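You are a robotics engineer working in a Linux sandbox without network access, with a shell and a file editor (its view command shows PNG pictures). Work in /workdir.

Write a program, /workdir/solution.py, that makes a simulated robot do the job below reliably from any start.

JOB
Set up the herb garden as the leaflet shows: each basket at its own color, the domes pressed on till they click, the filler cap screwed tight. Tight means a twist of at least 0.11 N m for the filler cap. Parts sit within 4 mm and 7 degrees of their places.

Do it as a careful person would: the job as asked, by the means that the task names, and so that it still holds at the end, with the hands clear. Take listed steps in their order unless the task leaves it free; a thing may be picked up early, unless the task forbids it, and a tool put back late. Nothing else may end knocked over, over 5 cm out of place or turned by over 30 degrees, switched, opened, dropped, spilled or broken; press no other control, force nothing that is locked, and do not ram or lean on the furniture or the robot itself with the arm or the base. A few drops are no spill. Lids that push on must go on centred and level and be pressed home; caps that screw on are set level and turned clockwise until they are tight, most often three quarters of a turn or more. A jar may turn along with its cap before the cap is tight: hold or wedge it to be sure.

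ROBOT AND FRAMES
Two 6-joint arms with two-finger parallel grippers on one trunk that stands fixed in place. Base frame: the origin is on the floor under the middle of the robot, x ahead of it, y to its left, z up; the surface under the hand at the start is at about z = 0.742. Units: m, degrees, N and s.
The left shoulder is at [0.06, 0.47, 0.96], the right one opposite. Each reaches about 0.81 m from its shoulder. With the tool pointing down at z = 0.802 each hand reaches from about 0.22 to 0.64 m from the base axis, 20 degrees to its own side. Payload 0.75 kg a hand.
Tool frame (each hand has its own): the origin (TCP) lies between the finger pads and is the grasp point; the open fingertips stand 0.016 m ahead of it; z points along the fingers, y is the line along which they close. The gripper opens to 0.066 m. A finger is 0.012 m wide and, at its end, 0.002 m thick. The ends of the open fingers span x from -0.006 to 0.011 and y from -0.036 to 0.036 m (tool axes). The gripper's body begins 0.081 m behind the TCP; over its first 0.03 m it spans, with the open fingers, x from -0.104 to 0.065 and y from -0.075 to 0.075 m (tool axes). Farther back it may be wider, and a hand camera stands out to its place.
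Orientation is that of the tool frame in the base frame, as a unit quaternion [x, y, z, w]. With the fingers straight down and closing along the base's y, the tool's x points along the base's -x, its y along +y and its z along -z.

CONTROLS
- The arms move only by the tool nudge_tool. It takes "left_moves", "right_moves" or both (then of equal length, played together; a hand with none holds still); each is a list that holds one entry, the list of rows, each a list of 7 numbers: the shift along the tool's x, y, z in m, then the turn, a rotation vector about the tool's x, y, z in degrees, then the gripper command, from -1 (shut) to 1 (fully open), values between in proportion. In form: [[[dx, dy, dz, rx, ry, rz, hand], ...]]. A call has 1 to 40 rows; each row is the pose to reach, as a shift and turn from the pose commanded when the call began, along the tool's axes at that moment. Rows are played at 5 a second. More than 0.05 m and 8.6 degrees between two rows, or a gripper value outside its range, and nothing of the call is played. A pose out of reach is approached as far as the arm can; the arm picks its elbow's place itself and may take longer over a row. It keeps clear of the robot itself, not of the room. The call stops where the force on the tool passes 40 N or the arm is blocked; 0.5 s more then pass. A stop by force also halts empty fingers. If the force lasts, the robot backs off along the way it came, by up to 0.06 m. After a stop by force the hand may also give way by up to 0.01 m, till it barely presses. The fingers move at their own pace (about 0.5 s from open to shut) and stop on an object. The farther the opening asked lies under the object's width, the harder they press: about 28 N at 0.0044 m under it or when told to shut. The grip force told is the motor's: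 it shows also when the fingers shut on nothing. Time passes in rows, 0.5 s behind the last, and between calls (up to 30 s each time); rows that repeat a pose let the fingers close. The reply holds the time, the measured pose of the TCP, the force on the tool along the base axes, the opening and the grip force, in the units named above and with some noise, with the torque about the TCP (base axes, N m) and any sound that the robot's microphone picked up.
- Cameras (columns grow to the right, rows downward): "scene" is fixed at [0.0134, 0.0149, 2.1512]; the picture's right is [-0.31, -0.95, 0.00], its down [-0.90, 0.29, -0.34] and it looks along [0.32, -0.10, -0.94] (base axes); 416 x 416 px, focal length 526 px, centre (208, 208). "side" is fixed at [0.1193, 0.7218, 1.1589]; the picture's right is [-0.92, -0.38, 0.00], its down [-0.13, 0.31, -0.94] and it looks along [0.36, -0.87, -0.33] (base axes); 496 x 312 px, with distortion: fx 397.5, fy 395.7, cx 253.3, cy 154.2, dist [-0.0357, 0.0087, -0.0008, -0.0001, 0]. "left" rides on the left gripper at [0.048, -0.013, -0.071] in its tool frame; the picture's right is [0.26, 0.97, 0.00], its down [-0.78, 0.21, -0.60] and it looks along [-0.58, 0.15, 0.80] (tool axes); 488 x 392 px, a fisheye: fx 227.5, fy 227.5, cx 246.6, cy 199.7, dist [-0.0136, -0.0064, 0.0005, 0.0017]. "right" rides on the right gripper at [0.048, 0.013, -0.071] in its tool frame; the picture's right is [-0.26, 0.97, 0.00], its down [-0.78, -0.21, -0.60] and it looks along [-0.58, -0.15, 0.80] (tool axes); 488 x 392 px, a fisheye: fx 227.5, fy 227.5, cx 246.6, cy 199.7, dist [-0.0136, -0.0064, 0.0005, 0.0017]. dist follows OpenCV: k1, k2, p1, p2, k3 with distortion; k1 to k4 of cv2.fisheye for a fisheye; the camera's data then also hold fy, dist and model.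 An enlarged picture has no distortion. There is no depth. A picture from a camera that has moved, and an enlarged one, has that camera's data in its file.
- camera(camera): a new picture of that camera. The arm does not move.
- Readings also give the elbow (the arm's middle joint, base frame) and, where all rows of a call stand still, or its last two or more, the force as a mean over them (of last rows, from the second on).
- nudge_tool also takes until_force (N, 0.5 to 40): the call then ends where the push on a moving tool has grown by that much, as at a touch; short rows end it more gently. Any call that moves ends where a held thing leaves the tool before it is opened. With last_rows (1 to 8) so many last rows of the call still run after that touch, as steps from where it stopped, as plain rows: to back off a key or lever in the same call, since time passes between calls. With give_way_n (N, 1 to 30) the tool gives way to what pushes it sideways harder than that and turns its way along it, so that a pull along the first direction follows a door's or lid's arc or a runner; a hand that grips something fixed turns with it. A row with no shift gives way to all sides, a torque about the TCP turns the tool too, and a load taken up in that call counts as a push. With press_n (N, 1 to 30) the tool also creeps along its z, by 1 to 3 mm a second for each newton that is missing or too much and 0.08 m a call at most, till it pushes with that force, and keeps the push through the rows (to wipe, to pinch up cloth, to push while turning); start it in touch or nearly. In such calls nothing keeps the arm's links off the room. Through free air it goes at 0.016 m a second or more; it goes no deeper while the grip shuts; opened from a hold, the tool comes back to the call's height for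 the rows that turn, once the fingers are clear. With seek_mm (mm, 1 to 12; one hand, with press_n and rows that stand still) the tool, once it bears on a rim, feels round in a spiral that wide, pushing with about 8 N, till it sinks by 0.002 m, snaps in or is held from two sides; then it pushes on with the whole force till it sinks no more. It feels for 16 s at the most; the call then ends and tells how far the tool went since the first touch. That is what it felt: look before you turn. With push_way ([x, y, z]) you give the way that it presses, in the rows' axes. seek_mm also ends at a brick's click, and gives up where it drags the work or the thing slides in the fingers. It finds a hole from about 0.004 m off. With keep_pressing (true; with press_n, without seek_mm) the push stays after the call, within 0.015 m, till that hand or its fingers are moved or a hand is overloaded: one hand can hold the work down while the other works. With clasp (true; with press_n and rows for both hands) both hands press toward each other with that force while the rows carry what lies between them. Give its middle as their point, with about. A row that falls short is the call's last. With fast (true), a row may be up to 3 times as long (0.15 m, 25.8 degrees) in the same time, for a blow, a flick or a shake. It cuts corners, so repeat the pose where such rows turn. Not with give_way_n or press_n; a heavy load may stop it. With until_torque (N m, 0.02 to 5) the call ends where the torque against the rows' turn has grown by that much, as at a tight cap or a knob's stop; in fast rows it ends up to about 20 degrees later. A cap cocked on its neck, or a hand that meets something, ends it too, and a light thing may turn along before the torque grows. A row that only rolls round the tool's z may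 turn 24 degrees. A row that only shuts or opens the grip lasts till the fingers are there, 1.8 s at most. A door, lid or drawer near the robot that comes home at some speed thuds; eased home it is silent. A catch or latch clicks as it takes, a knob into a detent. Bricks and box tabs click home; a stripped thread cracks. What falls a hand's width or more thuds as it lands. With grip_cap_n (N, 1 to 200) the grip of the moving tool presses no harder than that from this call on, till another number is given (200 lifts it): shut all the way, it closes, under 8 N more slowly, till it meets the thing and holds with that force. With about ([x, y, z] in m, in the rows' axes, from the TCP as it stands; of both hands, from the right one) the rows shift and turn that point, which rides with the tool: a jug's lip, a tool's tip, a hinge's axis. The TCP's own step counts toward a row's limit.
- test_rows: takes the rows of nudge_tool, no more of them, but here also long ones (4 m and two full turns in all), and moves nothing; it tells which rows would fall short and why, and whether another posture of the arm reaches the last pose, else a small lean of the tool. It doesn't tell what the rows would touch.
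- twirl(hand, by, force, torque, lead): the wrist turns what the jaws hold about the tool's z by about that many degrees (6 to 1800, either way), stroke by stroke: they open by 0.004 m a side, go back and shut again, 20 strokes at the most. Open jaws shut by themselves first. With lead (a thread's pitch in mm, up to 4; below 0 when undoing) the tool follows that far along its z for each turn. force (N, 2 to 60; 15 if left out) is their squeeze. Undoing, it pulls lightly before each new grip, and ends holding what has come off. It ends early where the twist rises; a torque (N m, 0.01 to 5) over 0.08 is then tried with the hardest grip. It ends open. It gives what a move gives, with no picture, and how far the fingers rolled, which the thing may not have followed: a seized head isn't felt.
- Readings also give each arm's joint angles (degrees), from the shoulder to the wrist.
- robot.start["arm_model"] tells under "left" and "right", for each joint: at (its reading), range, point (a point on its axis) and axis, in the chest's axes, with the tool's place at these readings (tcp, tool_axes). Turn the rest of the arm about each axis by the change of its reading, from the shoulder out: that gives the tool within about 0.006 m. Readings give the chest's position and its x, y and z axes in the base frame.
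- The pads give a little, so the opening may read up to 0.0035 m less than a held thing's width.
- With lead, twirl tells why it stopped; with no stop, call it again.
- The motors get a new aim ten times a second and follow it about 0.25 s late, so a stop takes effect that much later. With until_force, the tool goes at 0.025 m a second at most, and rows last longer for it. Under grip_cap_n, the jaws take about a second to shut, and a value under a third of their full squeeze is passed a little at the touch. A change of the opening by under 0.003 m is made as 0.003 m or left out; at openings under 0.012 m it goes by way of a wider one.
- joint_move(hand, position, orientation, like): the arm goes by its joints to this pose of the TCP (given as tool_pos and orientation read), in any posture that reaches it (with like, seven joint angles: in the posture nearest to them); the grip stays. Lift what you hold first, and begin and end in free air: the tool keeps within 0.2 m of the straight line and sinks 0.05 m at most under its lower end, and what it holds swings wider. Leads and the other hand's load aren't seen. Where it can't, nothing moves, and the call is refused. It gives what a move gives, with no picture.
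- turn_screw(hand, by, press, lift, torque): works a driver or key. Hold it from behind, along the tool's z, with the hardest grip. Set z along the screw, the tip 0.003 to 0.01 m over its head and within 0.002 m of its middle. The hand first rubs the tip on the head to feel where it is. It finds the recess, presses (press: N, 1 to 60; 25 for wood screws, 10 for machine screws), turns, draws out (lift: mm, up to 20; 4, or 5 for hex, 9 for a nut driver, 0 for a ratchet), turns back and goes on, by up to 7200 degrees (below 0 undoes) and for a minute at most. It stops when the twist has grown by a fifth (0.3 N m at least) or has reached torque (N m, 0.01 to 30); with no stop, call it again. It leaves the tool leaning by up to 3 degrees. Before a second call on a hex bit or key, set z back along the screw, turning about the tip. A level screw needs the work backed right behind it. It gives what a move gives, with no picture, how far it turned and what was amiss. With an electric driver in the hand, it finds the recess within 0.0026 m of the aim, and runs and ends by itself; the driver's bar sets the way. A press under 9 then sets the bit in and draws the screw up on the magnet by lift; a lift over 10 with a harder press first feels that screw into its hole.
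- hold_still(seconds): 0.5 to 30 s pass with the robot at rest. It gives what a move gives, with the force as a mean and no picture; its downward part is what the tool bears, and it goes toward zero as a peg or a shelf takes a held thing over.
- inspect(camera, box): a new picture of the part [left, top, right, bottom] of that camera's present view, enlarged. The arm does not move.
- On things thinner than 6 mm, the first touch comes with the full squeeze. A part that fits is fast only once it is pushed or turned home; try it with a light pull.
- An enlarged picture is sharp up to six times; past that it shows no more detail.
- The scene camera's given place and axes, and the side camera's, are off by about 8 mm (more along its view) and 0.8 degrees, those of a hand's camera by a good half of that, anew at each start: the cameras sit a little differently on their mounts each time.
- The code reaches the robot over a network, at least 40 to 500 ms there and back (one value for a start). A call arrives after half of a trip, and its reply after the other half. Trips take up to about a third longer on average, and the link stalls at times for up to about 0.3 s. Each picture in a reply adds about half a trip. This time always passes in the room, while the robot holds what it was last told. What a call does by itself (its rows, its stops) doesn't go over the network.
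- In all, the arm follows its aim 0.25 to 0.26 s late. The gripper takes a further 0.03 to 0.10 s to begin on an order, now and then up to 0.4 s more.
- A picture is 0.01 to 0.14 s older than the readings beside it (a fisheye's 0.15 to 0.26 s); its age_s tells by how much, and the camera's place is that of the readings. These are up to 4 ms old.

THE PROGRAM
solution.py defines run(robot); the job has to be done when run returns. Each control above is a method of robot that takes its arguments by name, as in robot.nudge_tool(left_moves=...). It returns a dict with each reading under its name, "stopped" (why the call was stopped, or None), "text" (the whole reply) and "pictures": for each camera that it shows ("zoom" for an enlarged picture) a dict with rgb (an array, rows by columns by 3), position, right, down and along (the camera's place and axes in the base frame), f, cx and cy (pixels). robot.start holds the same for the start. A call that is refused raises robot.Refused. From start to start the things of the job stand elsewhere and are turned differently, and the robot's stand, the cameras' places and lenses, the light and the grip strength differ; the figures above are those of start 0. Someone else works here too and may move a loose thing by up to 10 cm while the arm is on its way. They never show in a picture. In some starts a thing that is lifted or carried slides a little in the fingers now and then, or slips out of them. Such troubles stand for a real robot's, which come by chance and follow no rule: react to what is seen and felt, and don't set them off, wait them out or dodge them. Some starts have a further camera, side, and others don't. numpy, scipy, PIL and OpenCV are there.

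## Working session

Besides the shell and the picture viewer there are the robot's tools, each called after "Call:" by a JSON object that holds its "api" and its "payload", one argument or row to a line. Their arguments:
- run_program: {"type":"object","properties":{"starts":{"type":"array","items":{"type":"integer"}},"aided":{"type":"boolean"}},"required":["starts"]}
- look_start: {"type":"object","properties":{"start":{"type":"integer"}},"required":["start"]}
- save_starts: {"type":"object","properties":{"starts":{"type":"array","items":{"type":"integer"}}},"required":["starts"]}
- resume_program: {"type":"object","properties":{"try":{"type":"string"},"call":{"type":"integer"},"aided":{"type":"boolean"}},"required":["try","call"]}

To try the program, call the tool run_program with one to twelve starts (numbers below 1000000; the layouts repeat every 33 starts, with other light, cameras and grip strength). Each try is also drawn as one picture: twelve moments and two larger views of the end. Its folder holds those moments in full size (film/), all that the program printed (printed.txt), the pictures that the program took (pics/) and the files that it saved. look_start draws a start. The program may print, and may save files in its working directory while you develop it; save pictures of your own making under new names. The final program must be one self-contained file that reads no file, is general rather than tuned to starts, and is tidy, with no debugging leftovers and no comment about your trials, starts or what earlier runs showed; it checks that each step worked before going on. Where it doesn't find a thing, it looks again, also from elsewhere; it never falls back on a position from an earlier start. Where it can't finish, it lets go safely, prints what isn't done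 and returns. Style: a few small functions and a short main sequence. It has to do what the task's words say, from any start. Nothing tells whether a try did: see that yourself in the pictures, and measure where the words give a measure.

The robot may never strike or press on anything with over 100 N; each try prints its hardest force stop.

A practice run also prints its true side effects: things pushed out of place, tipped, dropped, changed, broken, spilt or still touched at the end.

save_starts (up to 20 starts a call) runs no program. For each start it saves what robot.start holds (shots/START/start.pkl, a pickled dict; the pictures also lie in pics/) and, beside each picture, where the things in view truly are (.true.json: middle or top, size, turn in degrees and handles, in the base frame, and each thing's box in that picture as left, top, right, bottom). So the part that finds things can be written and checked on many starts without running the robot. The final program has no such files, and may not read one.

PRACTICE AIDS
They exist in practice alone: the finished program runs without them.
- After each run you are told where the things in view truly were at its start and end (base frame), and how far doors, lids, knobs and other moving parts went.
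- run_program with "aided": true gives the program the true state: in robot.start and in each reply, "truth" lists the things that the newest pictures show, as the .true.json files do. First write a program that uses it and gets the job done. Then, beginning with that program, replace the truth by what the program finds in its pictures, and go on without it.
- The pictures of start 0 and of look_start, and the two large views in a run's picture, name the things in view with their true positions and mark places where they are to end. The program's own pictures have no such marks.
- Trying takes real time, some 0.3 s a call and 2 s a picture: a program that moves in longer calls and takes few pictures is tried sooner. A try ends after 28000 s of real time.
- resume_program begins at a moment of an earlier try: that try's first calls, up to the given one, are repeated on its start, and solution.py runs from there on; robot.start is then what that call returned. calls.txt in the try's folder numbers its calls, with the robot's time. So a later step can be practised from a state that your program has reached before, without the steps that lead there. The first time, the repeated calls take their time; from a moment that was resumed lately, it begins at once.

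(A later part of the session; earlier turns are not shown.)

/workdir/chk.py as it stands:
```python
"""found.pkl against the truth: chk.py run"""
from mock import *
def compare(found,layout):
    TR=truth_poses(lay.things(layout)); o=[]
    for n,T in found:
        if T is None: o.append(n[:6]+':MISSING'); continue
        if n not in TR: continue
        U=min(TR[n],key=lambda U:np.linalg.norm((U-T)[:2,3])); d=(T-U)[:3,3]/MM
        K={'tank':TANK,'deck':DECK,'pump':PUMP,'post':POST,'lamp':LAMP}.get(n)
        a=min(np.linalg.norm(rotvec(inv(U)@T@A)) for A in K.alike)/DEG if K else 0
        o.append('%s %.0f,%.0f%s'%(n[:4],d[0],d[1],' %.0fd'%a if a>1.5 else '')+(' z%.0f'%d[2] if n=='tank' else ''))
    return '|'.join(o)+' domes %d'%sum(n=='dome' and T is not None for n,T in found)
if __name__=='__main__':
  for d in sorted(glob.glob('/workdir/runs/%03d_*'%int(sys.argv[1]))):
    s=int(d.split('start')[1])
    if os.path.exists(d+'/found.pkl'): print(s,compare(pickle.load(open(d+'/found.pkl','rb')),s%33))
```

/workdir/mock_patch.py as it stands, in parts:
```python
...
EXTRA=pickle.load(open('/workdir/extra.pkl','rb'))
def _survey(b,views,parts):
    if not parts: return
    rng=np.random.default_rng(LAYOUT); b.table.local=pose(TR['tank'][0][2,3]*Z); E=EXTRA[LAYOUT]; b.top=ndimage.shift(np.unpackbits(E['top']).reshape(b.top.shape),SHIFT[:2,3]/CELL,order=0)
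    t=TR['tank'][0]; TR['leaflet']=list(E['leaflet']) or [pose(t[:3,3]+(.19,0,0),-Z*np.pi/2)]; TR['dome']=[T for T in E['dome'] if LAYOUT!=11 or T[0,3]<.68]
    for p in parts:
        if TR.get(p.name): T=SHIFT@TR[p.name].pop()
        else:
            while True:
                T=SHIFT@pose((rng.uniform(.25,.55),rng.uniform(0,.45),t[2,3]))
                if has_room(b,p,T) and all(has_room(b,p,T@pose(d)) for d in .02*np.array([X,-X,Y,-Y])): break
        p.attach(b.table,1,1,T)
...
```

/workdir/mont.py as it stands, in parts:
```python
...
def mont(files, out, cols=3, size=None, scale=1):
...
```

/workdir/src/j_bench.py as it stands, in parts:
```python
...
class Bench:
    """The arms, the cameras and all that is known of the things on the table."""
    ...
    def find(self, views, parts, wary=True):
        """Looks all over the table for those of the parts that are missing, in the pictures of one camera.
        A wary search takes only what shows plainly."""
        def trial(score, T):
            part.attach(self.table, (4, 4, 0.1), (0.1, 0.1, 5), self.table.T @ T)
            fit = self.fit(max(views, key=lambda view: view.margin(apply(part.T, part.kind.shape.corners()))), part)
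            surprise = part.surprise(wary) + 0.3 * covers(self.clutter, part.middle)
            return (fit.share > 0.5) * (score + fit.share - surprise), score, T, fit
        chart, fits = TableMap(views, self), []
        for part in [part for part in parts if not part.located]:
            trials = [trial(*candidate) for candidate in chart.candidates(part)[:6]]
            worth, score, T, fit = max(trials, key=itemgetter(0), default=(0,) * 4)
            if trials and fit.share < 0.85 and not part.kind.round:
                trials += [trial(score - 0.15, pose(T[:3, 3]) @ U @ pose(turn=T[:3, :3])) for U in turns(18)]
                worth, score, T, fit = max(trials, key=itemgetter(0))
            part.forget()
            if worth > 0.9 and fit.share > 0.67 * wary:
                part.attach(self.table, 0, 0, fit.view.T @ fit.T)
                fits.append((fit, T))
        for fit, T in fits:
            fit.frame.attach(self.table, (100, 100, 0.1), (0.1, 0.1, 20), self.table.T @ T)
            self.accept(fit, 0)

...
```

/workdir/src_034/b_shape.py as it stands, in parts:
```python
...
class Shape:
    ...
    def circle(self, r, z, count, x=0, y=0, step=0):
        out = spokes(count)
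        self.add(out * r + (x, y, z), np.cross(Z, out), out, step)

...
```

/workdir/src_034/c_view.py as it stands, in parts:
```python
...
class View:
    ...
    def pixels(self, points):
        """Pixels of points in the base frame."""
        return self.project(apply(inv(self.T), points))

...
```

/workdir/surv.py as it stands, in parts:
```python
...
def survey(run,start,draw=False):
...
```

```bash
cd /workdir; sed -i 's/^def _survey(b,views,parts):/def _survey(b,views,parts,wary=True):\n    parts=[p for p in parts if not p.located]/' mock_patch.py; (python3 surv.py 29 62 63 64 65 66 67 68 69;  python3 surv.py 20 46 47 48 49 50 51 52 53) 2>&1 | cut -c1-230 > o1.txt & (python3 surv.py 21 54 55 56 57 58 59 60 61; python3 surv.py 34 102 70 71 72 73 74 76 77 78 80 81) 2>&1 | cut -c1-230 > o2.txt; wait; cat o1.txt o2.txt; python3 surv.py 34 75
```

```text
62 LEAF [678. -89.] -97 tank 17,2 z8|deck 15,3|lamp 18,2|post 17,0|blue 16,1|gree 17,1|oran 16,2|purp 16,1|yell 16,2|fill 17,1|pump 17,1|spon 18,3|spon 17,1|spon 16,1|spon 15,4|spon 17,4 domes 5
63 LEAF [721. -68.] -84 tank 104,-89 z3|deck 102,-88|lamp 103,-93|post 103,-93|blue 102,-93|gree 102,-93|oran 102,-91|purp 101,-91|yell 102,-90|fill 103,-93|pump 103,-92|spon 63,25|spon 102,-92|spon 123,22|spon -1,-51|sponge:MISSI
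64 LEAF [ 639. -225.] -94 tank -1,3 z3|deck -1,4|lamp -2,3|post -13,3|blue -3,3|gree -2,4|oran -2,4|purp -2,4|yell -2,4|fill -3,3|pump -2,4|spon -2,4|spon -2,4|spon -2,3|spon -2,3|spon -3,3 domes 5
65 LEAF [730. 118.] -76 tank 0,1 z4|deck -0,3|lamp 0,0|post -1,-0|blue -0,1|gree -1,1|oran -1,2|purp -0,1|yell -1,2|fill -1,-1|pump -0,-0|spon -2,1|spon -1,1|spon 2,2|spon 1,3|spon -1,0 domes 5
66 LEAF [ 664. -113.] -91 tank -3,-1 z-2|deck -1,3|lamp -7,-3|post -8,0|blue -6,0|gree -7,2|oran -5,2|purp -6,2|yell -4,3|fill -7,-0|pump -6,0|spon -5,2|spon -6,1|spon -6,-1|spon -6,-3|spon -9,0 domes 5
67 LEAF [ 662. -129.] -95 tank 1,-114 z-8|deck 3,-112|lamp -3,-116|post -4,-113|blue -3,-113|gree -2,-113|oran -0,-111|purp -2,-112|yell 1,-112|fill -2,-114|pump -1,-116|spon 95,56|spon 1,-112|spon -4,-114|spon -1,-115|spon 3,-114
68 LEAF [730.  15.] -78 tank 71,-42 z9|deck 69,-41|lamp 73,-44|post 70,-44|blue 69,-44|gree 70,-43|oran 70,-43|purp 69,-43|yell 69,-42|fill 70,-44|pump 72,-42|spon 70,-43|spon 71,-42|spon 69,-43|spon 12,-50|spon 71,-43 domes 5
69 LEAF [668. 100.] -82 tank 10,90 z3|deck 11,93|lamp 7,86|post 4,89|blue 4,88|gree 4,90|oran 5,92|purp 6,91|yell 8,92|fill 4,88|pump 6,90 2d|spon 10,89|spon 8,91|spon -6,24|spon -16,-75|spon 3,88 domes 5
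46 LEAF [ 634. -138.] -99 tank -2,-0 z-4|deck -0,4|lamp -4,-2|post -5,-0|blue -5,0|gree -4,-1|oran -4,2|purp -4,2|yell -3,3|filler:MISSING|pump -4,1|spon -2,-1|spon -2,-1|spon -0,-0|spon -5,1|spon -3,-1 domes 5
47 LEAF [ 602. -126.] -90 tank -12,-1 z-1|deck -16,-0|lamp -12,-1|post -13,-3|blue -12,-2|gree -12,-2|orange:MISSING|purple:MISSING|yell -14,-2|fill -12,-2|pump -12,-4|spon -13,-1|spon -13,-1|spon -13,-2|spon -13,-1|sponge:MISSING
48 LEAF [695.  86.] -85 tank 13,-2 z-4|deck 12,-1|lamp 13,-6|post 10,-6|blue 11,-5|gree 10,-3|oran 11,-2|purp 11,-3|yell 11,-3|fill 12,-6|pump 11,-4|spon 12,-2|spon 11,-7|spon 11,-4|spon 14,-4|spon 14,-1 domes 5
49 LEAF [ 744. -135.] -91 tank 16,3 z3|deck 14,5|lamp 17,1|post 15,1|blue 14,2|gree 15,1|oran 14,3|purp 15,2|yell 14,3|fill 15,2|pump 15,2|spon 14,2|spon 15,2|spon 18,3|spon 14,1|spon 16,3 domes 5
50 LEAF [679. -71.] -102 tank 1,1 z-3|deck 1,3|lamp 1,-2|post -2,-1|blue -2,0|gree -2,0|oran -1,1|purp -1,1|yell 0,2|fill -1,1|pump -0,-0|spon -4,-2|spon -1,-2|spon -0,-2|spon 3,1|spon 1,1 domes 5
51 LEAF [ 752. -136.] -91 tank 2,10 z-6|deck -2,11|lamp 3,7|post 1,6|blue -0,6|gree 1,8|oran -1,8|purp 0,7|yell 0,9|fill 1,8|pump 1,5|spon 2,6|spon 3,11|spon 1,8|spon 2,6|spon 3,9 domes 5
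52 LEAF [ 663. -120.] -89 tank 21,6 z5|deck 18,9|lamp 23,5|post 22,4|blue 20,5|gree 19,5|oran 18,6|purp 19,5|yell 19,6|fill 20,5|pump 21,4|spon 20,7|spon 19,6|spon 19,5|spon 20,4|spon 20,4 domes 5
53 LEAF [607. 141.] -93 tank -0,-12 z6|deck 1,-12|lamp -1,-15|post -3,-14|blue -2,-13|gree -2,-13|oran -2,-12|purp -2,-12|yell -1,-12|fill -2,-14|pump -2,-13|spon -1,-12|spon -1,-13|spon -1,-13|spon -2,-13|spon -2,-12 domes 5
54 LEAF [709. -54.] -90 tank 5,-4 z-2|deck 5,-3|lamp 6,-5|post 4,-5|blue 5,-5|gree 4,-4|oran 4,-4|purp 4,-4|yell 5,-3|fill 4,-5|pump 5,-5|spon 6,-4|spon 5,-3|spon 6,-4|spon 5,-2|spon 4,-5 domes 5
55 LEAF [644. -51.] -89 tank -1,-6 z1|deck -0,-5|lamp -2,-8|post -3,-7|blue -3,-6|gree -2,-6|oran -1,-6|purp -2,-6|yell -1,-6|fill -2,-8|pump -3,-8|spon -2,-6|spon -2,-7|spon 1,-7|spon -3,-8|spon -1,-8 domes 5
56 LEAF [639. -32.] -83 tank -15,5 z-1|deck -16,8|lamp -18,2|post -20,3|blue -19,5|gree -18,5|oran -18,6|purp -18,5|yell -16,6|fill -18,3|pump -20,3|spon -12,5|spon -18,4|spon -14,4|spon -18,4|spon -14,6 domes 5
57 LEAF [ 663. -107.] -90 tank 22,2 z8|deck 18,3|lamp 28,1|post 27,-1|blue 25,-0|gree 24,-1|oran 22,1|purp 24,1|yell 21,2|fill 27,1|pump 28,-0|spon 23,5|spon 25,3|spon 22,1|spon 25,-0|spon 22,5 domes 5
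58 LEAF [647. -86.] -91 tank 2,1 z-9|deck 2,2|lamp 2,1|post 1,1|blue 2,1|gree 2,1|oran 2,1|purp 2,1|yell 2,2|fill 2,1|pump 2,1 2d|spon 2,1|spon 1,1|spon 2,2|spon 1,1|spon 2,1 domes 5
59 LEAF [650. -56.] -87 tank 5,-0 z8|deck 6,3|lamp 5,-3|post 3,-2|blue 4,-2|gree 4,-1|oran 4,0|purp 4,-0|yell 5,1|fill 5,-2|pump 5,-2|spon 7,0|spon 3,-2|spon 7,1|spon 7,2|spon 5,-1 domes 5
60 LEAF [659.  33.] -83 tank -4,7 z7|deck -5,8|lamp -6,4|post -5,5|blue -6,5|gree -6,6|oran -6,6|purp -6,6|yell -6,7|fill -6,5|pump -4,6|spon -5,7|spon -5,5|spon -4,6|spon -4,8|spon -5,5 domes 5
61 LEAF [626.  62.] -77 tank -7,-14 z10|deck -11,-15|lamp -5,-17|post -7,-21|blue -10,-21|gree -10,-20|oran -11,-17|purp -10,-19|yell -10,-16|fill -6,-19|pump -8,-19|spon -10,-16|spon -9,-18|spon -9,-16|spon -7,-18|spon -7,-18 dom
102 LEAF [650. 124.] -81 tank -6,108 z-3|deck -8,109|lamp -4,109|post -4,109|blue -4,108|gree -5,108|oran -6,108|purp -6,108|yell -7,107|fill -5,108|pump -4,109|spon -26,-58|spon -7,108|spon -6,109|spon -4,108|spon -20,41 domes 5
70 LEAF [ 697. -106.] -92 tank -32,-6 z-11|deck -33,-8|lamp -30,-7|post -31,-8|blue -31,-7|gree -31,-8|oran -32,-7|purp -32,-7|yell -33,-7|fill -31,-8|pump -31,-9|spon -32,-6|spon -31,-7|spon -32,-7|spon -32,-7|spon -32,-7 domes 5
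71 LEAF [610. -78.] -100 tank -52,-105 z-8|deck -50,-101|lamp -56,-110|post -60,-105|blue -59,-104|gree -57,-103|oran -55,-102|purp -55,-104|yell -54,-102|fill -56,-106|pump -57,-105 2d|spon 33,-28|spon -50,-105|spon -57,-104|spon
72 LEAF [659. -97.] -94 tank -5,-10 z-11|deck -5,-9|lamp -4,-12|post -8,-12|blue -6,-10|gree -6,-9|oran -5,-9|purp -5,-10|yell -5,-10|fill -5,-10|pump -6,-10|spon -4,-10|spon -5,-10|spon -5,-11|spon -5,-10|spon -5,-10 domes 5
73 LEAF [672.  91.] -92 tank 4,14 z-7|deck 4,17|lamp 2,14|post 1,15|blue 2,14|gree 2,14|oran 2,14|purp 3,14|yell 4,15|fill 2,15|pump 5,14|spon 6,15|spon 2,14|spon 2,15|spon 1,15|spon 2,14 domes 5
74 LEAF [ 685. -139.] -94 tank -3,-6 z2|deck -6,-7|lamp -2,-8|post -3,-10|blue -4,-10|gree -4,-9|oran -5,-9|purp -5,-9|yell -5,-8|fill -3,-9|pump -3,-11|spon -5,-5|spon -4,-8|spon -3,-9|spon -5,-7|spon -2,-10 domes 5
76 LEAF [ 624. -116.] -103 tank 11,4 z1|deck 10,5|lamp 14,1|post 11,2|blue 11,2|gree 11,3|oran 10,4|purp 10,3|yell 10,4|fill 12,2|pump 12,1|spon 10,4|spon 12,4|spon 13,4|spon 11,3|spon 13,2 domes 5
77 LEAF [702.  98.] -84 tank 1,-11 z-6|deck -2,-8|lamp -1,-18|post -7,-17|blue -4,-13|gree -5,-15|oran -4,-11|purp -4,-12|yell -3,-10|fill -3,-15|pump -4,-12 2d|spon -1,-14|spon -2,-11|spon -5,-13|spon -3,-13|spon -1,-15 domes 5
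78 LEAF [ 650. -237.] -94 tank -2,5 z-1|deck -5,4|lamp 0,5|post -0,4|blue -1,3|gree -1,4|oran -3,5|purp -2,4|yell -3,4|fill -1,5|pump -2,4|spon -1,6|spon -2,4|spon -3,6|spon -1,4|spon -3,6 domes 5
80 LEAF [ 625. -120.] -89 tank 5,0 z-1|deck -2,-0|lamp 11,-3|post 7,-7|blue 8,-5|gree 6,-5|oran 2,-4|purp 3,-5|yell 1,-3|fill 8,-4|pump 9,-9|spon 4,-3|spon 7,-3|spon 7,-2|spon 3,-2|spon 5,-7 domes 5
81 LEAF [685. 100.] -85 tank 4,7 z-2|deck 3,10|lamp 4,4|post 1,3|blue 1,4|gree 1,6|oran 2,8|purp 2,6|yell 3,7|fill 3,4|pump 3,6|spon 3,8|spon 4,6|spon 2,6|spon 5,9|spon 2,3 domes 5
75 LEAF [ 703. -249.] -93 tank -6,6 z-7|deck -8,8|lamp -4,6|post:MISSING|blue -5,4|gree -5,5|oran -6,5|purp -6,5|yell -7,5|fill -5,5|pump -6,6|spon -6,5|spon -5,6|spon -5,7|spon -5,7|spon -6,9 domes 5
```

View /workdir/v/a.png

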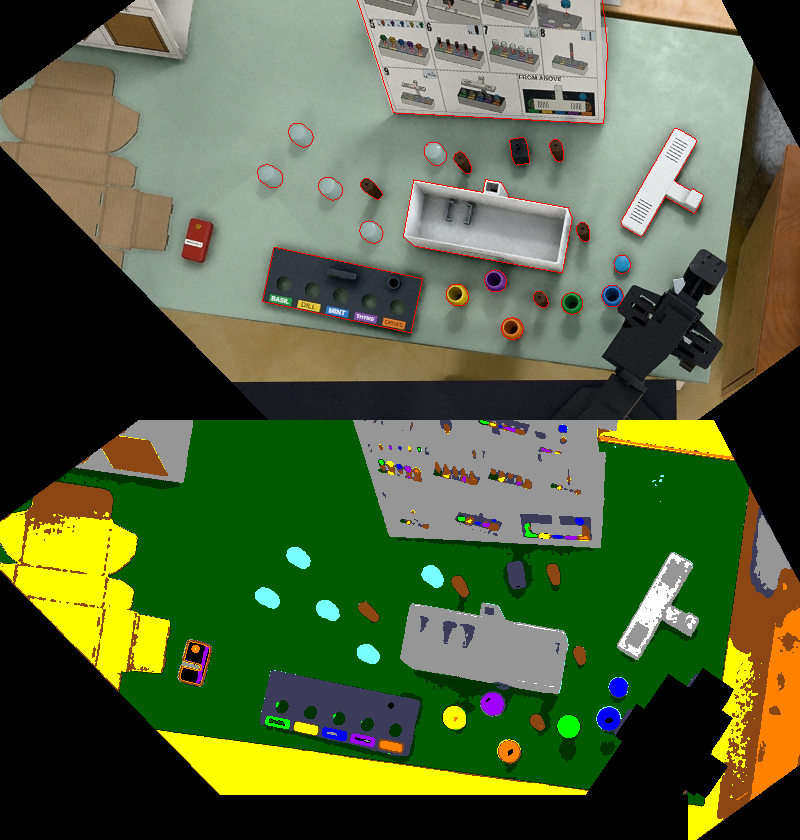

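```bash
cd /workdir; grep -c "p8 .*fit scene\|p9 .*fit scene\|p7 .*fit scene\|p10 .*fit scene" runs/020_start46/dev.txt runs/020_start47/dev.txt; python3 surv.py 20 46 >/dev/null; python3 -c "
import cv2; a=cv2.imread('v/a.png')[:420]; cv2.imwrite('v/b.png',a)"; python3 surv.py 20 47 >/dev/null; python3 -c "
import cv2,numpy as np; a=cv2.imread('v/a.png')[:420]; cv2.imwrite('v/b.png',np.vstack([cv2.imread('v/b.png'),a]))"; ls runs/034_start76/film; 
cat > ends.py <<'E'
"""ends.py run : last film frames, cropped about the garden -> v/a.png"""
import sys,glob,cv2,mont,numpy as np
ims=[]
for d in sorted(glob.glob(f'runs/{int(sys.argv[1]):03d}_*')):
    f=sorted(glob.glob(d+'/film/*'))
    print(d,[x.split('/')[-1] for x in f[-3:]],cv2.imread(f[-1]).shape); break
E
python3 ends.py 34
```

```text
runs/020_start46/dev.txt:22
runs/020_start47/dev.txt:19
00_0s.png
01_41s.png
02_114s.png
03_169s.png
04_239s.png
05_339s.png
06_459s.png
07_636s.png
08_789s.png
09_922s.png
10_1135s.png
11_1300s.png
runs/034_start102 ['09_889s.png', '10_1093s.png', '11_1229s.png'] (400, 640, 3)
```

View /workdir/v/b.png

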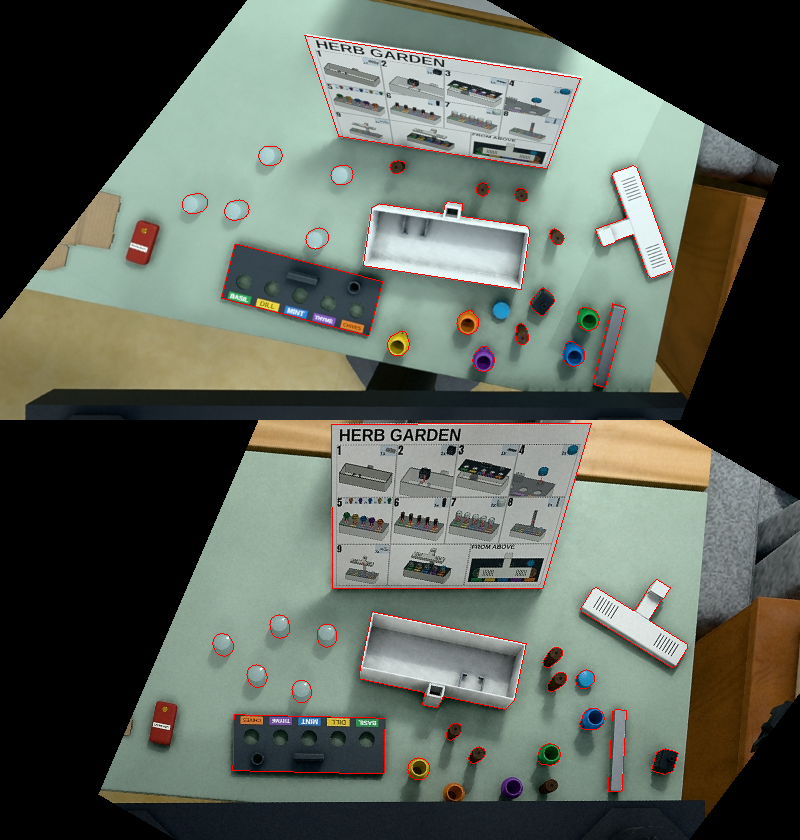

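```bash
cd /workdir; grep "fit scene filler" runs/020_start46/dev.txt | head -3; cat > t.py <<'E'
from surv import *
f0=Bench.fit
def fit(b,v,p):
    r=f0(b,v,p)
    if p.name=='filler cap':
        print(p.middle,'%.2f %d %.2f'%(r.share,r.count,r.merit))
        if not hasattr(b,'dr'):
            b.dr=1; c=np.int32(r.pixels.mean(0)); im=cv2.resize(np.uint8(v.rgb[c[1]-25:c[1]+25,c[0]-25:c[0]+25,::-1]),None,fx=10,fy=10,interpolation=cv2.INTER_CUBIC)
            for q,ok in zip(r.pixels,r.found): cv2.circle(im,tuple(int(a) for a in (q-c+25.5)*10),2,(0,255,0) if ok>.5 else (0,0,255),-1)
            cv2.imwrite('v/a.png',im)
    return r
Bench.fit=fit
survey(20,46)
E
python3 t.py; grep -n -A12 "^def cap_shape" src/e_parts.py
```

```text
  15   13 p9    fit scene filler cap 0.67 64 m 0.70 [ 2.2 -1.8 -4.1 -0.1 -0.2  0. ]
[ 0.32 -0.25  0.75] 0.67 64 0.70
79:def cap_shape():
80-    s = Shape(cone(16.5, 0, 16.2, 15.3, 4, 17))
81-    s.circle(16.5, 0.2, 40)
82-    s.circle(16.2, 15.3, 32)
83-    s.side((0, 0, 0), 16.5, (0, 0, 14), 16.5, 5)
84-    return s
85-
86-
87-def post_shape():
88-    s = Shape()
89-    s.block(-10.75, 10.75, -7.9, 7.9, -79.9, 79.9, 0.3, (8, 6, 24))
90-    return s
91-
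```

View /workdir/v/a.png

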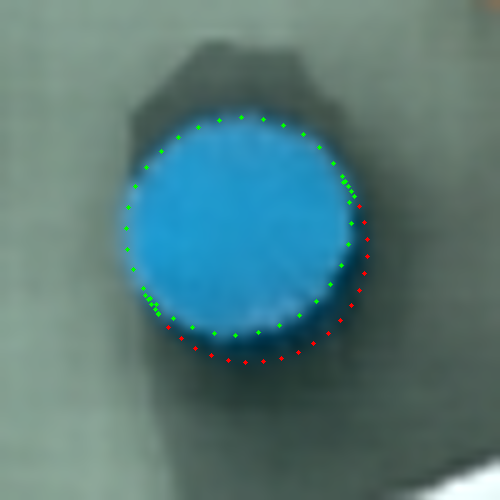

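```bash
cd /workdir; sed -i 's/fit.share > 0.67 \* wary/fit.share > 0.62 * wary/' src/j_bench.py; cat mockall.sh; (sh mockall.sh > mock_all.txt 2>&1 &) ; cat > ends.py <<'E'
"""ends.py run : last hand pictures after the lamp and the domes -> v/a.png"""
import sys,glob,cv2,mont,numpy as np
ims=[]
for d in sorted(glob.glob(f'runs/{int(sys.argv[1]):03d}_*')):
    im=cv2.imread(d+'/film.png')[600:,:640]; f=cv2.imread(sorted(glob.glob(d+'/film/*'))[-1])
    hsv=cv2.cvtColor(f,cv2.COLOR_BGR2HSV); m=(im[...,0]>200)&(im[...,1]<60)&(im[...,2]>200)
    ys,xs=np.nonzero(m); cx,cy=int(np.median(xs)),int(np.median(ys))
    c=cv2.resize(cv2.getRectSubPix(f,(130,110),(cx,cy)),None,fx=3,fy=3,interpolation=cv2.INTER_CUBIC); cv2.putText(c,d.split('start')[1],(3,18),0,.6,(0,255,255),2); ims.append(c)
mont.mont(ims,'v/a.png',4)
E
python3 ends.py 34
```

```text
cd /workdir; L=${@:-$(seq 0 32) 67 68 69 70 71 2035 63 2044}; echo $L | tr ' ' '\n' | xargs -P2 -n4 sh -c 'python3 mock.py "$@" 2>&1 | uniq | tr "\n" " " | sed "s/ calls [0-9]* pics [0-9]* cpu \([0-9]*\) / \1\n/g"' _ | cut -c1-330 > v/m.txt; cat v/m.txt
```

View /workdir/v/a.png

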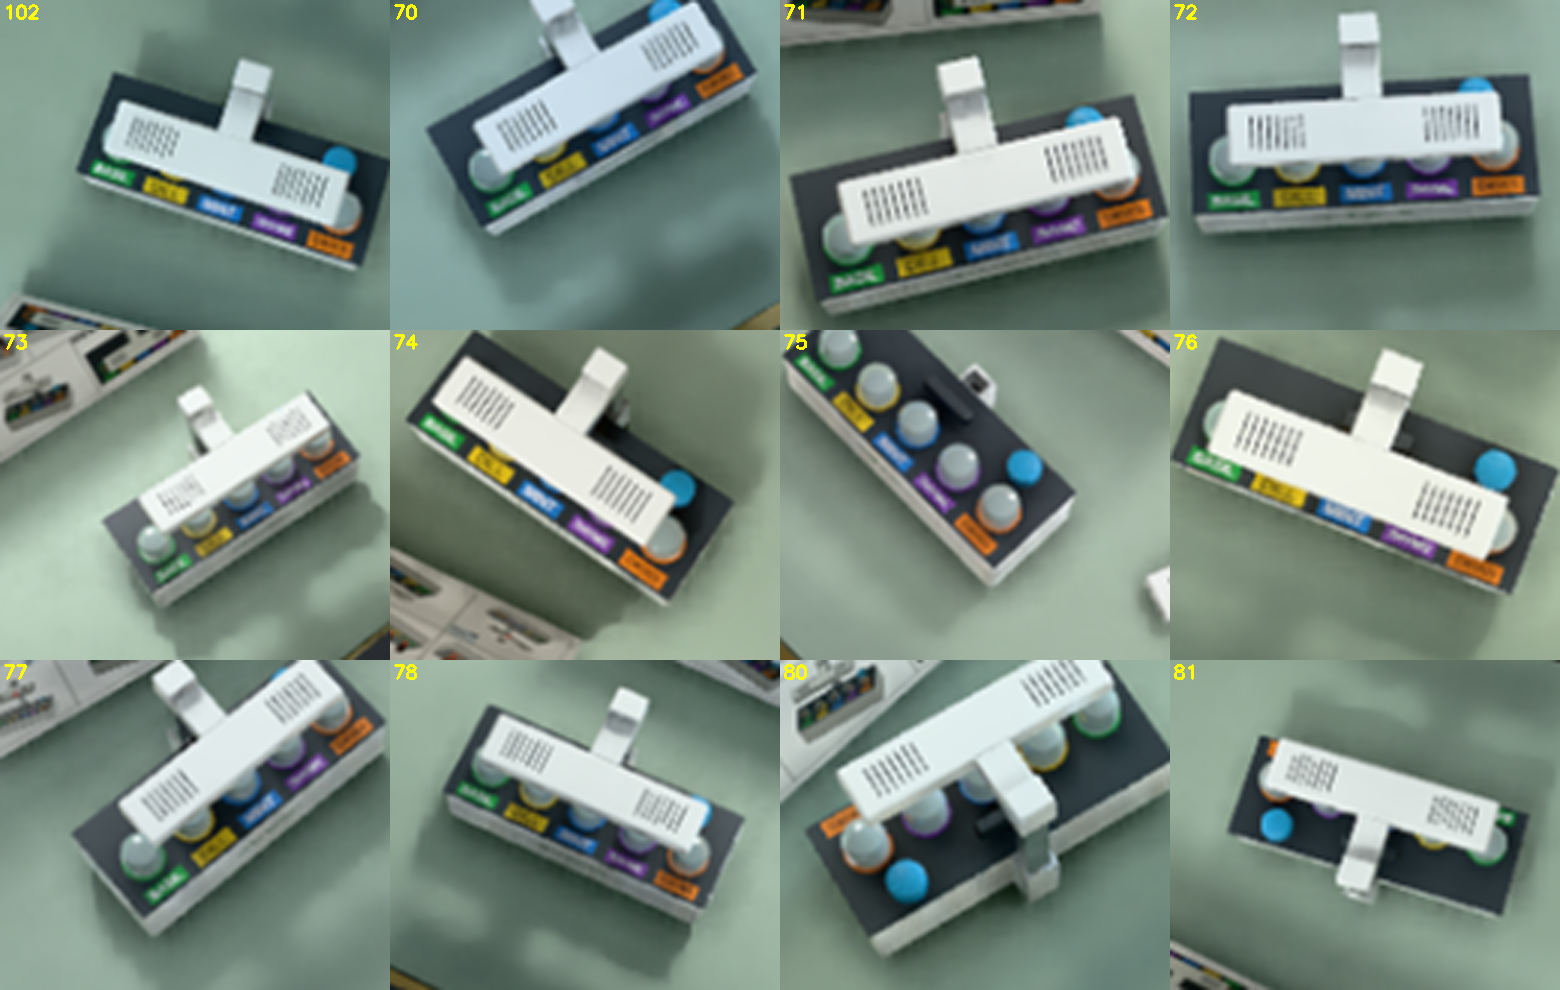

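```bash
cd /workdir; sed -n '/STEP post/,$p' runs/034_start71/dev.txt | grep -v "fit .* \(dome\|basket\|sponge\|cap\|deck\|tank\|pump\)" | sed 's/  */ /g' | cut -c1-190 | head -150
```

```text
 580 1210 p213 STEP post
 580 1210 p213 PLAN post [ 0.25 -0.52] right tilt 0 width 0.022 stop [0.27 0.05]
 581 1223 p213 travel right [ 0.26 -0.51 0.8 ] miss [-0.07 0.45 -2.01] q [-13. 1. 149. 3. 31. 160.]
 582 1223 p214 fit right post 0.92 101 m 1.31 [ 1.1 -0.2 -0.9 0. -0.6 0.1]
 583 1225 p214 TEXT right hand out of reach, approached as far as the arm can: row 2 (row 2: the arm would meet the robot's body; short by 0.007 m and 0.0 degrees)
 583 1225 p214 TROUBLE something is in the way
 586 1234 p214 travel right [ 0.21 -0.58 1.08] miss [-2.09 0.91 -0.59] q [-36. -32. 116. 2. 98. -2.]
 597 1234 p225 fit scene post 0.87 104 m 1.35 [-2.8 -0.1 -0.4 0. -2.1 -0. ]
 597 1234 p225 FOUND post table [ 0.25 -0.52 0.74] [-0. 1. 0.]
 597 1234 p225 PLAN post [ 0.25 -0.52] right tilt 0 width 0.022 stop [0.29 0.05]
 598 1252 p225 travel right [ 0.26 -0.51 0.8 ] miss [-0.34 1.5 -1.48] q [-13. 1. 149. 3. 32. 160.]
 599 1252 p226 fit right post 0.90 101 m 1.30 [-1.1 -0.2 1.1 -0. -0.6 -0.1]
 600 1254 p226 TEXT right hand out of reach, approached as far as the arm can: row 2 (row 2: the arm would meet the robot's body; short by 0.008 m and 0.0 degrees)
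 600 1254 p226 TROUBLE something is in the way
 603 1264 p226 travel right [ 0.21 -0.58 1.08] miss [-1.13 -0.29 -0.25] q [-36. -32. 116. 1. 98. -2.]
 614 1264 p237 fit scene post 0.92 103 m 1.35 [ 4.5 -0.2 7.1 -0. -2.1 0. ]
 614 1264 p237 FOUND post table [ 0.26 -0.52 0.74] [ 0. 1. -0.]
 614 1264 p237 PLAN post [ 0.26 -0.52] right tilt -10 width 0.022 stop [ 0.29 -0. ]
 615 1280 p237 travel right [ 0.24 -0.52 0.8 ] miss [-1.44 0.58 0.39] q [-12. 3. 147. -2. 41. -15.]
 616 1280 p238 fit right post 0.88 100 m 1.06 [ 0. -0.4 -4.9 0.2 -0.3 -0. ]
 617 1282 p238 line right miss [ 0.37 -0.19 0.44] [ 0.3 0.05 -0. ] F [1.9, 0.5, 3.5] w 31.8 ()
 618 1284 p238 line right miss [ 0.91 -0.7 0.38] [-0.08 -0.03 -0.23] F [-4.3, 1.8, 11.0] w 31.8 0
 619 1284 p239 fit right post 0.86 100 m 1.31 [ 0.3 0.6 -0.9 -0.1 -0.1 -0.1]
 620 1287 p239 grip (0, 28) w 21.1 25.8
 621 1289 p239 line right miss [ 1.36 -0.94 -0.54] [-0.2 0. 0.09] F [-4.3, 1.0, 1.7] w 21.1 0
 623 1291 p240 fit right post 0.96 87 m 1.51 [-0.7 2.1 0.4 1.2 0.4 -2.2]
 624 1299 p240 travel right [ 0.29 -0.01 0.78] miss [-0.52 1.33 0.14] q [ 63. 51. 63. -0. 76. -26.]
 625 1299 p241 fit right post 0.98 93 m 1.65 [-0.4 -1.2 -1.5 -1.4 0.1 2.1]
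 626 1302 p241 line right miss [ 0.67 -0.59 1.32] [-0.14 -0.11 -0.2 ] F [0.2, 0.2, 4.7] w 21.1 0
 627 1304 p241 grip (0.031100000000000003,) w 30.7 0.1
 629 1306 p242 fit right post 0.98 100 m 1.50 [-0.4 0.4 0.7 2.7 -0.6 -3. ]
 629 1306 p242 PLAN post [ 0.29 -0. ] right tilt 19 width 0.022 stop None
 630 1311 p242 travel right [ 0.29 -0.02 0.8 ] miss [ 0.32 -0.52 0.11] q [ 58. 33. 96. 16. 37. -42.]
 631 1311 p243 fit right post 0.93 114 m 1.40 [-0.3 0.1 0.4 -0.1 -0.3 -0.5]
 632 1314 p243 line right miss [ 0.03 0. -1.53] [-0.11 0.25 -0.04] F [0.6, 0.3, 2.2] w 31.8 ()
 633 1316 p243 line right miss [ 0.35 -0. 0.05] [ 0.13 -0.13 -0.04] F [0.9, 1.5, 3.1] w 31.8 0
 634 1316 p244 fit right post 0.86 114 m 1.54 [ 0.3 -0.3 -0.4 -0.6 -0.1 0.5]
 635 1318 p244 grip (0, 28) w 21.1 25.1
 637 1320 p245 fit right post 0.96 78 m 1.59 [ 0. -0.3 -0. -0.7 0.1 0.6]
 638 1328 p245 travel right [ 0.47 -0.12 0.92] miss [-1.8 -0.18 1.38] q [ 57. 28. 105. -96. 55. -51.]
 639 1328 p246 fit right post 0.97 96 m 1.63 [-0.2 0.6 -0.2 -0.2 -0.2 -1.9]
 640 1336 p246 travel left [0.53 0.18 0.91] miss [ 1.46 4.53 -1.39] q [-14. 42. 75. -62. 73. 112.]
 642 1336 p248 fit right post 0.95 97 m 1.62 [-0. -0. 0. 0. 0. -0.2]
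 643 1336 p249 fit left post 0.90 51 m 1.20 [ 0. -0.8 0.2 -0. 0. 0.6]
 644 1342 p249 line right miss [ 1.3 -1.22 -0.64] [-0.29 0.09 -0.27] F [1.1, 1.8, 2.2] w 21.1 (None,)
 645 1342 p250 fit right post 0.96 96 m 1.67 [ 0.1 0.2 -0.1 -0.1 -0. -0.4]
 646 1342 p251 fit left post 0.91 58 m 1.45 [-0. -0.5 0.2 0.1 0. 0.7]
 646 1342 p251 LOWER 44 beside 2.4 above 44.1 [ 8.9 -8.7 41.4 8.8 6.6 -0.1] ()
 647 1346 p251 line right miss [ 0.22 -1.01 0.35] [-0.12 -0.19 -0.16] F [-1.6, -3.2, -1.3] w 21.1 (None,)
 648 1346 p252 fit right post 0.94 97 m 1.61 [ 0. 0.2 -0.1 0. -0. -0.4]
 649 1346 p253 fit left post 0.90 58 m 1.43 [-0. -0.1 0.1 0.1 0. 0.6]
 649 1346 p253 LOWER 44 beside 1.4 above 45.4 [ 8.1 -9.5 42.6 9.2 6.8 -0.1] ()
 650 1351 p253 line right miss [ 0.53 -0.66 -0.31] [ 0.3 -0.02 -0.1 ] F [0.2, 0.4, -3.3] w 21.1 (None,)
 651 1351 p254 fit right post 0.94 96 m 1.62 [ 0. 0.1 -0.1 -0.1 0. -0.4]
 652 1351 p255 fit left post 0.93 59 m 1.44 [ 0. -0.5 0.3 -0. 0. 0.7]
 652 1351 p255 LOWER 44 beside 0.6 above 44.7 [ 8. -9.6 41.7 8.8 7.3 -0.2] ()
 653 1355 p255 line right miss [0.93 1.21 2.82] [ 0.43 -0.37 0.1 ] F [-1.6, -4.2, 3.9] w 21.1 (0,)
 654 1357 p255 line right miss [0.65 0.45 1.18] [ 0.6 -0.38 -0.09] F [5.8, 5.7, -5.8] w 21.1 (0,)
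 655 1359 p255 line right miss [1.07 1.18 2.72] [ 0.42 -0.08 -0.04] F [-0.4, -0.8, -5.0] w 21.1 (0,)
 656 1361 p255 line right miss [1.65 0.41 5.12] [ 0.06 -0.66 0.12] F [-4.2, -5.4, 4.7] w 21.1 (0,)
 657 1361 p256 fit right post 0.94 82 m 1.58 [ 0.5 -0.9 -0. -2.2 -0.7 -0.1]
 658 1361 p257 fit left post 0.87 46 m 1.31 [-0. -0.1 0. 0.2 0. 0.8]
 658 1361 p257 LOWER 30 beside 1.4 above 35.2 [ 0.1 1.1 35. -1.4 -0.7 0.5] (0,)
 660 1368 p257 line right miss [0.26 0.79 0.28] [0.29 0.12 0.33] F [4.2, 6.3, -4.3] w 21.1 (None,)
 661 1368 p258 fit right post 0.97 83 m 1.62 [-0.1 0.2 -0.1 0.3 0.2 -0.3]
 662 1368 p259 fit left post 0.92 58 m 1.33 [-0. -0.4 0.3 0.1 0. 0.7]
 662 1368 p259 LOWER 44 beside 1.5 above 45.6 [ 6.4 10.2 42.6 -8.9 7.5 0.3] ()
 663 1372 p259 line right miss [ 1.29 -0.1 1.17] [ 0.1 -0.46 -0.13] F [-3.1, -5.9, 1.8] w 21.1 (None,)
 664 1372 p260 fit right post 0.97 82 m 1.60 [ 0. 0.2 -0.1 0.1 0. -0.2]
 665 1372 p261 fit left post 0.87 57 m 1.31 [-0. -0.2 0.2 -0.1 0. 0.6]
 665 1372 p261 LOWER 44 beside 2.1 above 46.2 [ 7.4 11.6 43.3 -8.6 7.2 0.1] ()
 666 1376 p261 line right miss [ 0.22 -0.68 -1.12] [-0.28 0.42 0.02] F [1.7, 2.6, -4.8] w 21.1 (None,)
 667 1376 p262 fit right post 0.96 96 m 1.60 [-0.2 0.3 -0.1 0.1 0.2 -0.4]
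 668 1376 p263 fit left post 0.98 58 m 1.40 [-0. -0.2 0.2 -0. 0. 0.8]
 668 1376 p263 LOWER 44 beside 1.1 above 44.1 [ 8. 10.1 41.1 -9.4 6.9 -0.1] ()
 669 1380 p263 line right miss [ 0.04 -0.26 0.47] [ 0.12 0.28 -0.08] F [0.7, 0.3, 2.4] w 21.1 (0,)
 670 1382 p263 line right miss [-2.87 2.48 -0.92] [0.08 0.16 0.17] F [-1.8, 1.6, 2.8] w 21.1 (0,)
 671 1384 p263 line right miss [-2.95 2.46 -0.91] [-0.08 0.06 0.21] F [-4.2, -5.8, 1.9] w 21.1 (0,)
 672 1386 p263 line right miss [ 0.89 -0.67 -0.82] [ 0.19 0.25 -0.31] F [-3.9, -5.5, 2.3] w 21.1 (0,)
 673 1386 p264 fit right post 0.97 86 m 1.65 [-0.1 0.6 -0.1 -0.1 0.2 -1.4]
 674 1386 p265 fit left post 0.95 46 m 1.38 [ 0. -1. 0.1 -0.3 -0. 1.5]
 674 1386 p265 LOWER 30 beside 0.9 above 29.0 [ 0.6 0.7 29. -0.7 -0. -0.6] (0,)
 675 1390 p265 line right miss [-0.24 -1.05 -0.59] [ 0.17 -0.07 0.04] F [1.1, 0.8, 3.4] w 21.1 (0,)
 676 1390 p266 fit right post 0.94 80 m 1.60 [-0. 0.4 -0. 0.2 0. -0.5]
 677 1390 p267 fit left post 0.92 45 m 1.35 [-0. -0.6 0. -0.2 -0. 0.9]
 677 1390 p267 LOWER 11 beside 1.2 above 11.0 [ 1.3 -0.5 11. -0.1 0.2 0.1] (0,)
 678 1394 p267 line right miss [ 0.09 -0.01 0.05] [-0.09 -0.02 -0.04] F [-4.4, -5.5, 5.4] w 21.1 (1,)
 679 1394 p268 fit right post 0.94 78 m 1.60 [-0. 0.4 0. 0. -0. -0.4]
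 680 1394 p269 fit left post 0.91 46 m 1.36 [-0. -0.6 0. -0.1 0. 0.9]
 680 1394 p269 LOWER 0 beside 0.4 above 0.1 [ 0.2 -0. 0.1 -0.2 -0.2 0.1] (1,)
 681 1399 p269 grip (0.031100000000000003,) w 31.1 0.0
 683 1401 p270 fit right post 0.82 91 m 1.38 [ 0. 0.2 -1.7 -0.7 -0.2 -1.1]
 683 1401 p270 PLACED post [ 0.2 0.1 -0.7 -0.1 -0.1 -0.8]
 683 1401 p270 STEP lamp
 683 1401 p270 PLAN lamp [ 0.6 -0.45] right tilt -0 width 0.030600000000000002 stop None
 684 1409 p270 travel left [0.21 0.58 1.08] miss [1.81 0.89 1.75] q [ 35. -33. 116. 2. 96. 1.]
 686 1420 p270 travel right [ 0.61 -0.46 0.8 ] miss [-0.34 2.45 -1.02] q [ 1. 51. 59. 2. 72. 38.]
 687 1420 p271 fit right lamp 0.97 246 m 2.32 [-0. -1.8 0.6 0.1 -0. -0. ]
 688 1422 p271 line right miss [-0.65 -0.12 -0.71] [-0.09 0.09 -0.17] F [-0.1, -0.1, 2.9] w 41.1 ()
 689 1424 p271 line right miss [0.07 0.04 0.53] [-0.13 -0.12 -0.1 ] F [-6.3, 0.0, 2.9] w 41.1 0
 690 1424 p272 fit right lamp 0.94 226 m 2.30 [ 0.1 0.2 0.3 0.1 -0. 0. ]
 691 1427 p272 grip (0, 28) w 30.3 26.6
 693 1429 p273 fit right lamp 0.98 216 m 2.32 [-0.5 -0. 0.5 0.8 -0.2 0.1]
 694 1433 p273 TEXT heard: thud
 694 1433 p273 TEXT stopped in row 6 (right hand): the held thing left the tool; the commanded pose is now the measured one
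 694 1433 p273 TROUBLE stopped in row 6 (right hand): the held thing left the tool; the commanded pose is now the measured one
 695 1435 p273 grip (0.01,) w 10.0 0.0
 698 1442 p273 travel right [ 0.21 -0.58 1.08] miss [-1.16 -1.81 -0.92] q [-36. -32. 116. 2. 98. -2.]
 709 1442 p284 fit scene lamp 0.99 250 m 2.01 [ 1.1 -1.7 0.8 0.1 -0. 1.1]
 709 1442 p284 FOUND lamp table [ 0.63 -0.47 0.75] [-0. -0. 1.]
 709 1442 p284 PLAN lamp [ 0.63 -0.47] right tilt 10 width 0.030600000000000002 stop None
 710 1455 p284 travel right [ 0.64 -0.47 0.8 ] miss [-0.18 2.39 -0.05] q [ 1. 51. 59. -5. 64. 39.]
 711 1455 p285 fit right lamp 0.99 266 m 2.33 [-0.3 -1.3 0.6 0.1 -0. 0.1]
 712 1457 p285 line right miss [-0.12 0.23 0.75] [-0.15 0.11 -0.09] F [1.6, -0.4, 2.2] w 41.1 ()
 713 1459 p285 line right miss [-0.31 -0.12 -0.74] [-0.03 -0.03 0. ] F [2.9, -0.4, 1.4] w 41.1 0
 714 1459 p286 fit right lamp 0.94 223 m 2.29 [-0. -0.1 0.2 0.2 -0. -0. ]
 715 1462 p286 grip (0, 28) w 30.3 25.8
 716 1465 p286 TEXT stopped in row 7 (right hand): the held thing left the tool; the commanded pose is now the measured one
 716 1465 p286 TROUBLE stopped in row 7 (right hand): the held thing left the tool; the commanded pose is now the measured one
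 717 1467 p286 grip (0.01,) w 10.0 0.0
 720 1475 p286 travel right [ 0.21 -0.58 1.08] miss [-0.93 0.02 -2. ] q [-36. -33. 116. 2. 97. -2.]
 731 1475 p297 fit scene lamp 1.00 250 m 2.03 [ 0.6 -1.7 0.7 0.1 -0. 1.2]
 731 1475 p297 FOUND lamp table [ 0.64 -0.47 0.75] [-0. -0. 1.]
 731 1475 p297 PLAN lamp [ 0.64 -0.47] right tilt -10 width 0.030600000000000002 stop None
 732 1491 p297 travel right [ 0.64 -0.47 0.8 ] miss [-1.2 0.47 -1.35] q [ 1. 51. 58. -5. 65. -141.]
 733 1491 p298 fit right lamp 1.00 131 m 1.81 [ 0.2 -0.8 0.3 0.1 -0.1 -0. ]
 734 1494 p298 line right miss [ 0.53 -1.19 -0.26] [-0.16 -0.1 -0.24] F [2.0, 0.3, 2.3] w 40.0 ()
 735 1495 p298 line right miss [ 0.14 -0.67 1.93] [-0.02 -0.13 -0.06] F [-3.3, 0.0, 2.9] w 40.0 0
 736 1495 p299 fit right lamp 0.95 101 m 1.63 [ 0.1 -0.1 0.2 0.2 -0.1 -0. ]
 737 1498 p299 grip (0, 28) w 30.3 26.4
 739 1500 p300 fit right lamp 0.92 91 m 1.58 [0.2 0. 0.3 0.7 0. 0.1]
 740 1508 p300 travel right [ 0.44 -0.12 0.97] miss [-0.26 1.04 0.79] q [ 44. 28. 66. -5. 80. -133.]
 741 1508 p301 fit right lamp 0.96 92 m 1.75 [ 0. -0.1 0.2 -0.3 0.1 0. ]
 742 1514 p301 travel left [0.54 0.18 1.04] miss [5.87 4.78 1.67] q [-13. 34. 62. -58. 82. 95.]
 744 1514 p303 fit right lamp 0.96 93 m 1.75 [ 0. 0. 0.1 0.1 0. -0. ]
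 745 1514 p304 fit left post 0.97 82 m 1.75 [ 0. -1.3 1.3 0.3 0.1 1.1]
 745 1514 p304 fit left lamp 0.94 166 m 1.91 [-0.1 0.1 0.1 -0.1 -0. 0.1]
 746 1520 p304 line right miss [-0.13 0.04 0.72] [ 0.29 0.13 -0.19] F [-9.9, -8.3, -3.5] w 30.3 (None,)
 747 1520 p305 fit right lamp 0.97 92 m 1.77 [-0. -0.1 -0. 0.1 0. -0. ]
 748 1520 p306 fit left post 0.95 74 m 1.73 [ 0. -0.4 0.4 0.2 0.1 0.4]
 748 1520 p306 fit left lamp 0.98 156 m 2.06 [-0.2 0.4 0.4 0. -0. 0.1]
 748 1520 p306 LOWER 34 beside 0.3 above 35.4 [-2.8 3. 40.8 -8.2 -5.8 -0.3] ()
 749 1524 p306 line right miss [ 0.43 -0.87 2.59] [-0.2 -0.13 0.13] F [7.1, 6.9, 0.0] w 30.3 (0,)
 750 1525 p306 line right miss [ 0.7 -0.37 0.76] [-0.31 0.1 0.17] F [11.0, 10.7, 0.6] w 30.3 (0,)
 751 1527 p306 line right miss [ 1.03 -0.46 0.03] [ 0.08 -0.05 -0.02] F [9.9, 8.6, -0.7] w 30.3 (0,)
 752 1529 p306 line right miss [0.82 0.14 0.39] [-0.23 -0.18 0.17] F [8.4, 8.0, -0.6] w 30.3 (0,)
 753 1529 p307 fit right lamp 0.96 92 m 1.74 [-0. -0. -0.2 -0. -0.1 -0. ]
 754 1529 p308 fit left post 0.96 50 m 1.63 [-0. 0.2 0. -0.1 0. 0. ]
 754 1529 p308 fit left lamp 0.98 158 m 2.03 [-0.2 -0. 0.3 -0.1 -0. 0.1]
 754 1529 p308 LOWER 20 beside 0.6 above 20.6 [-0. 0.4 20.4 0.1 -0.3 0.2] (0,)
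```

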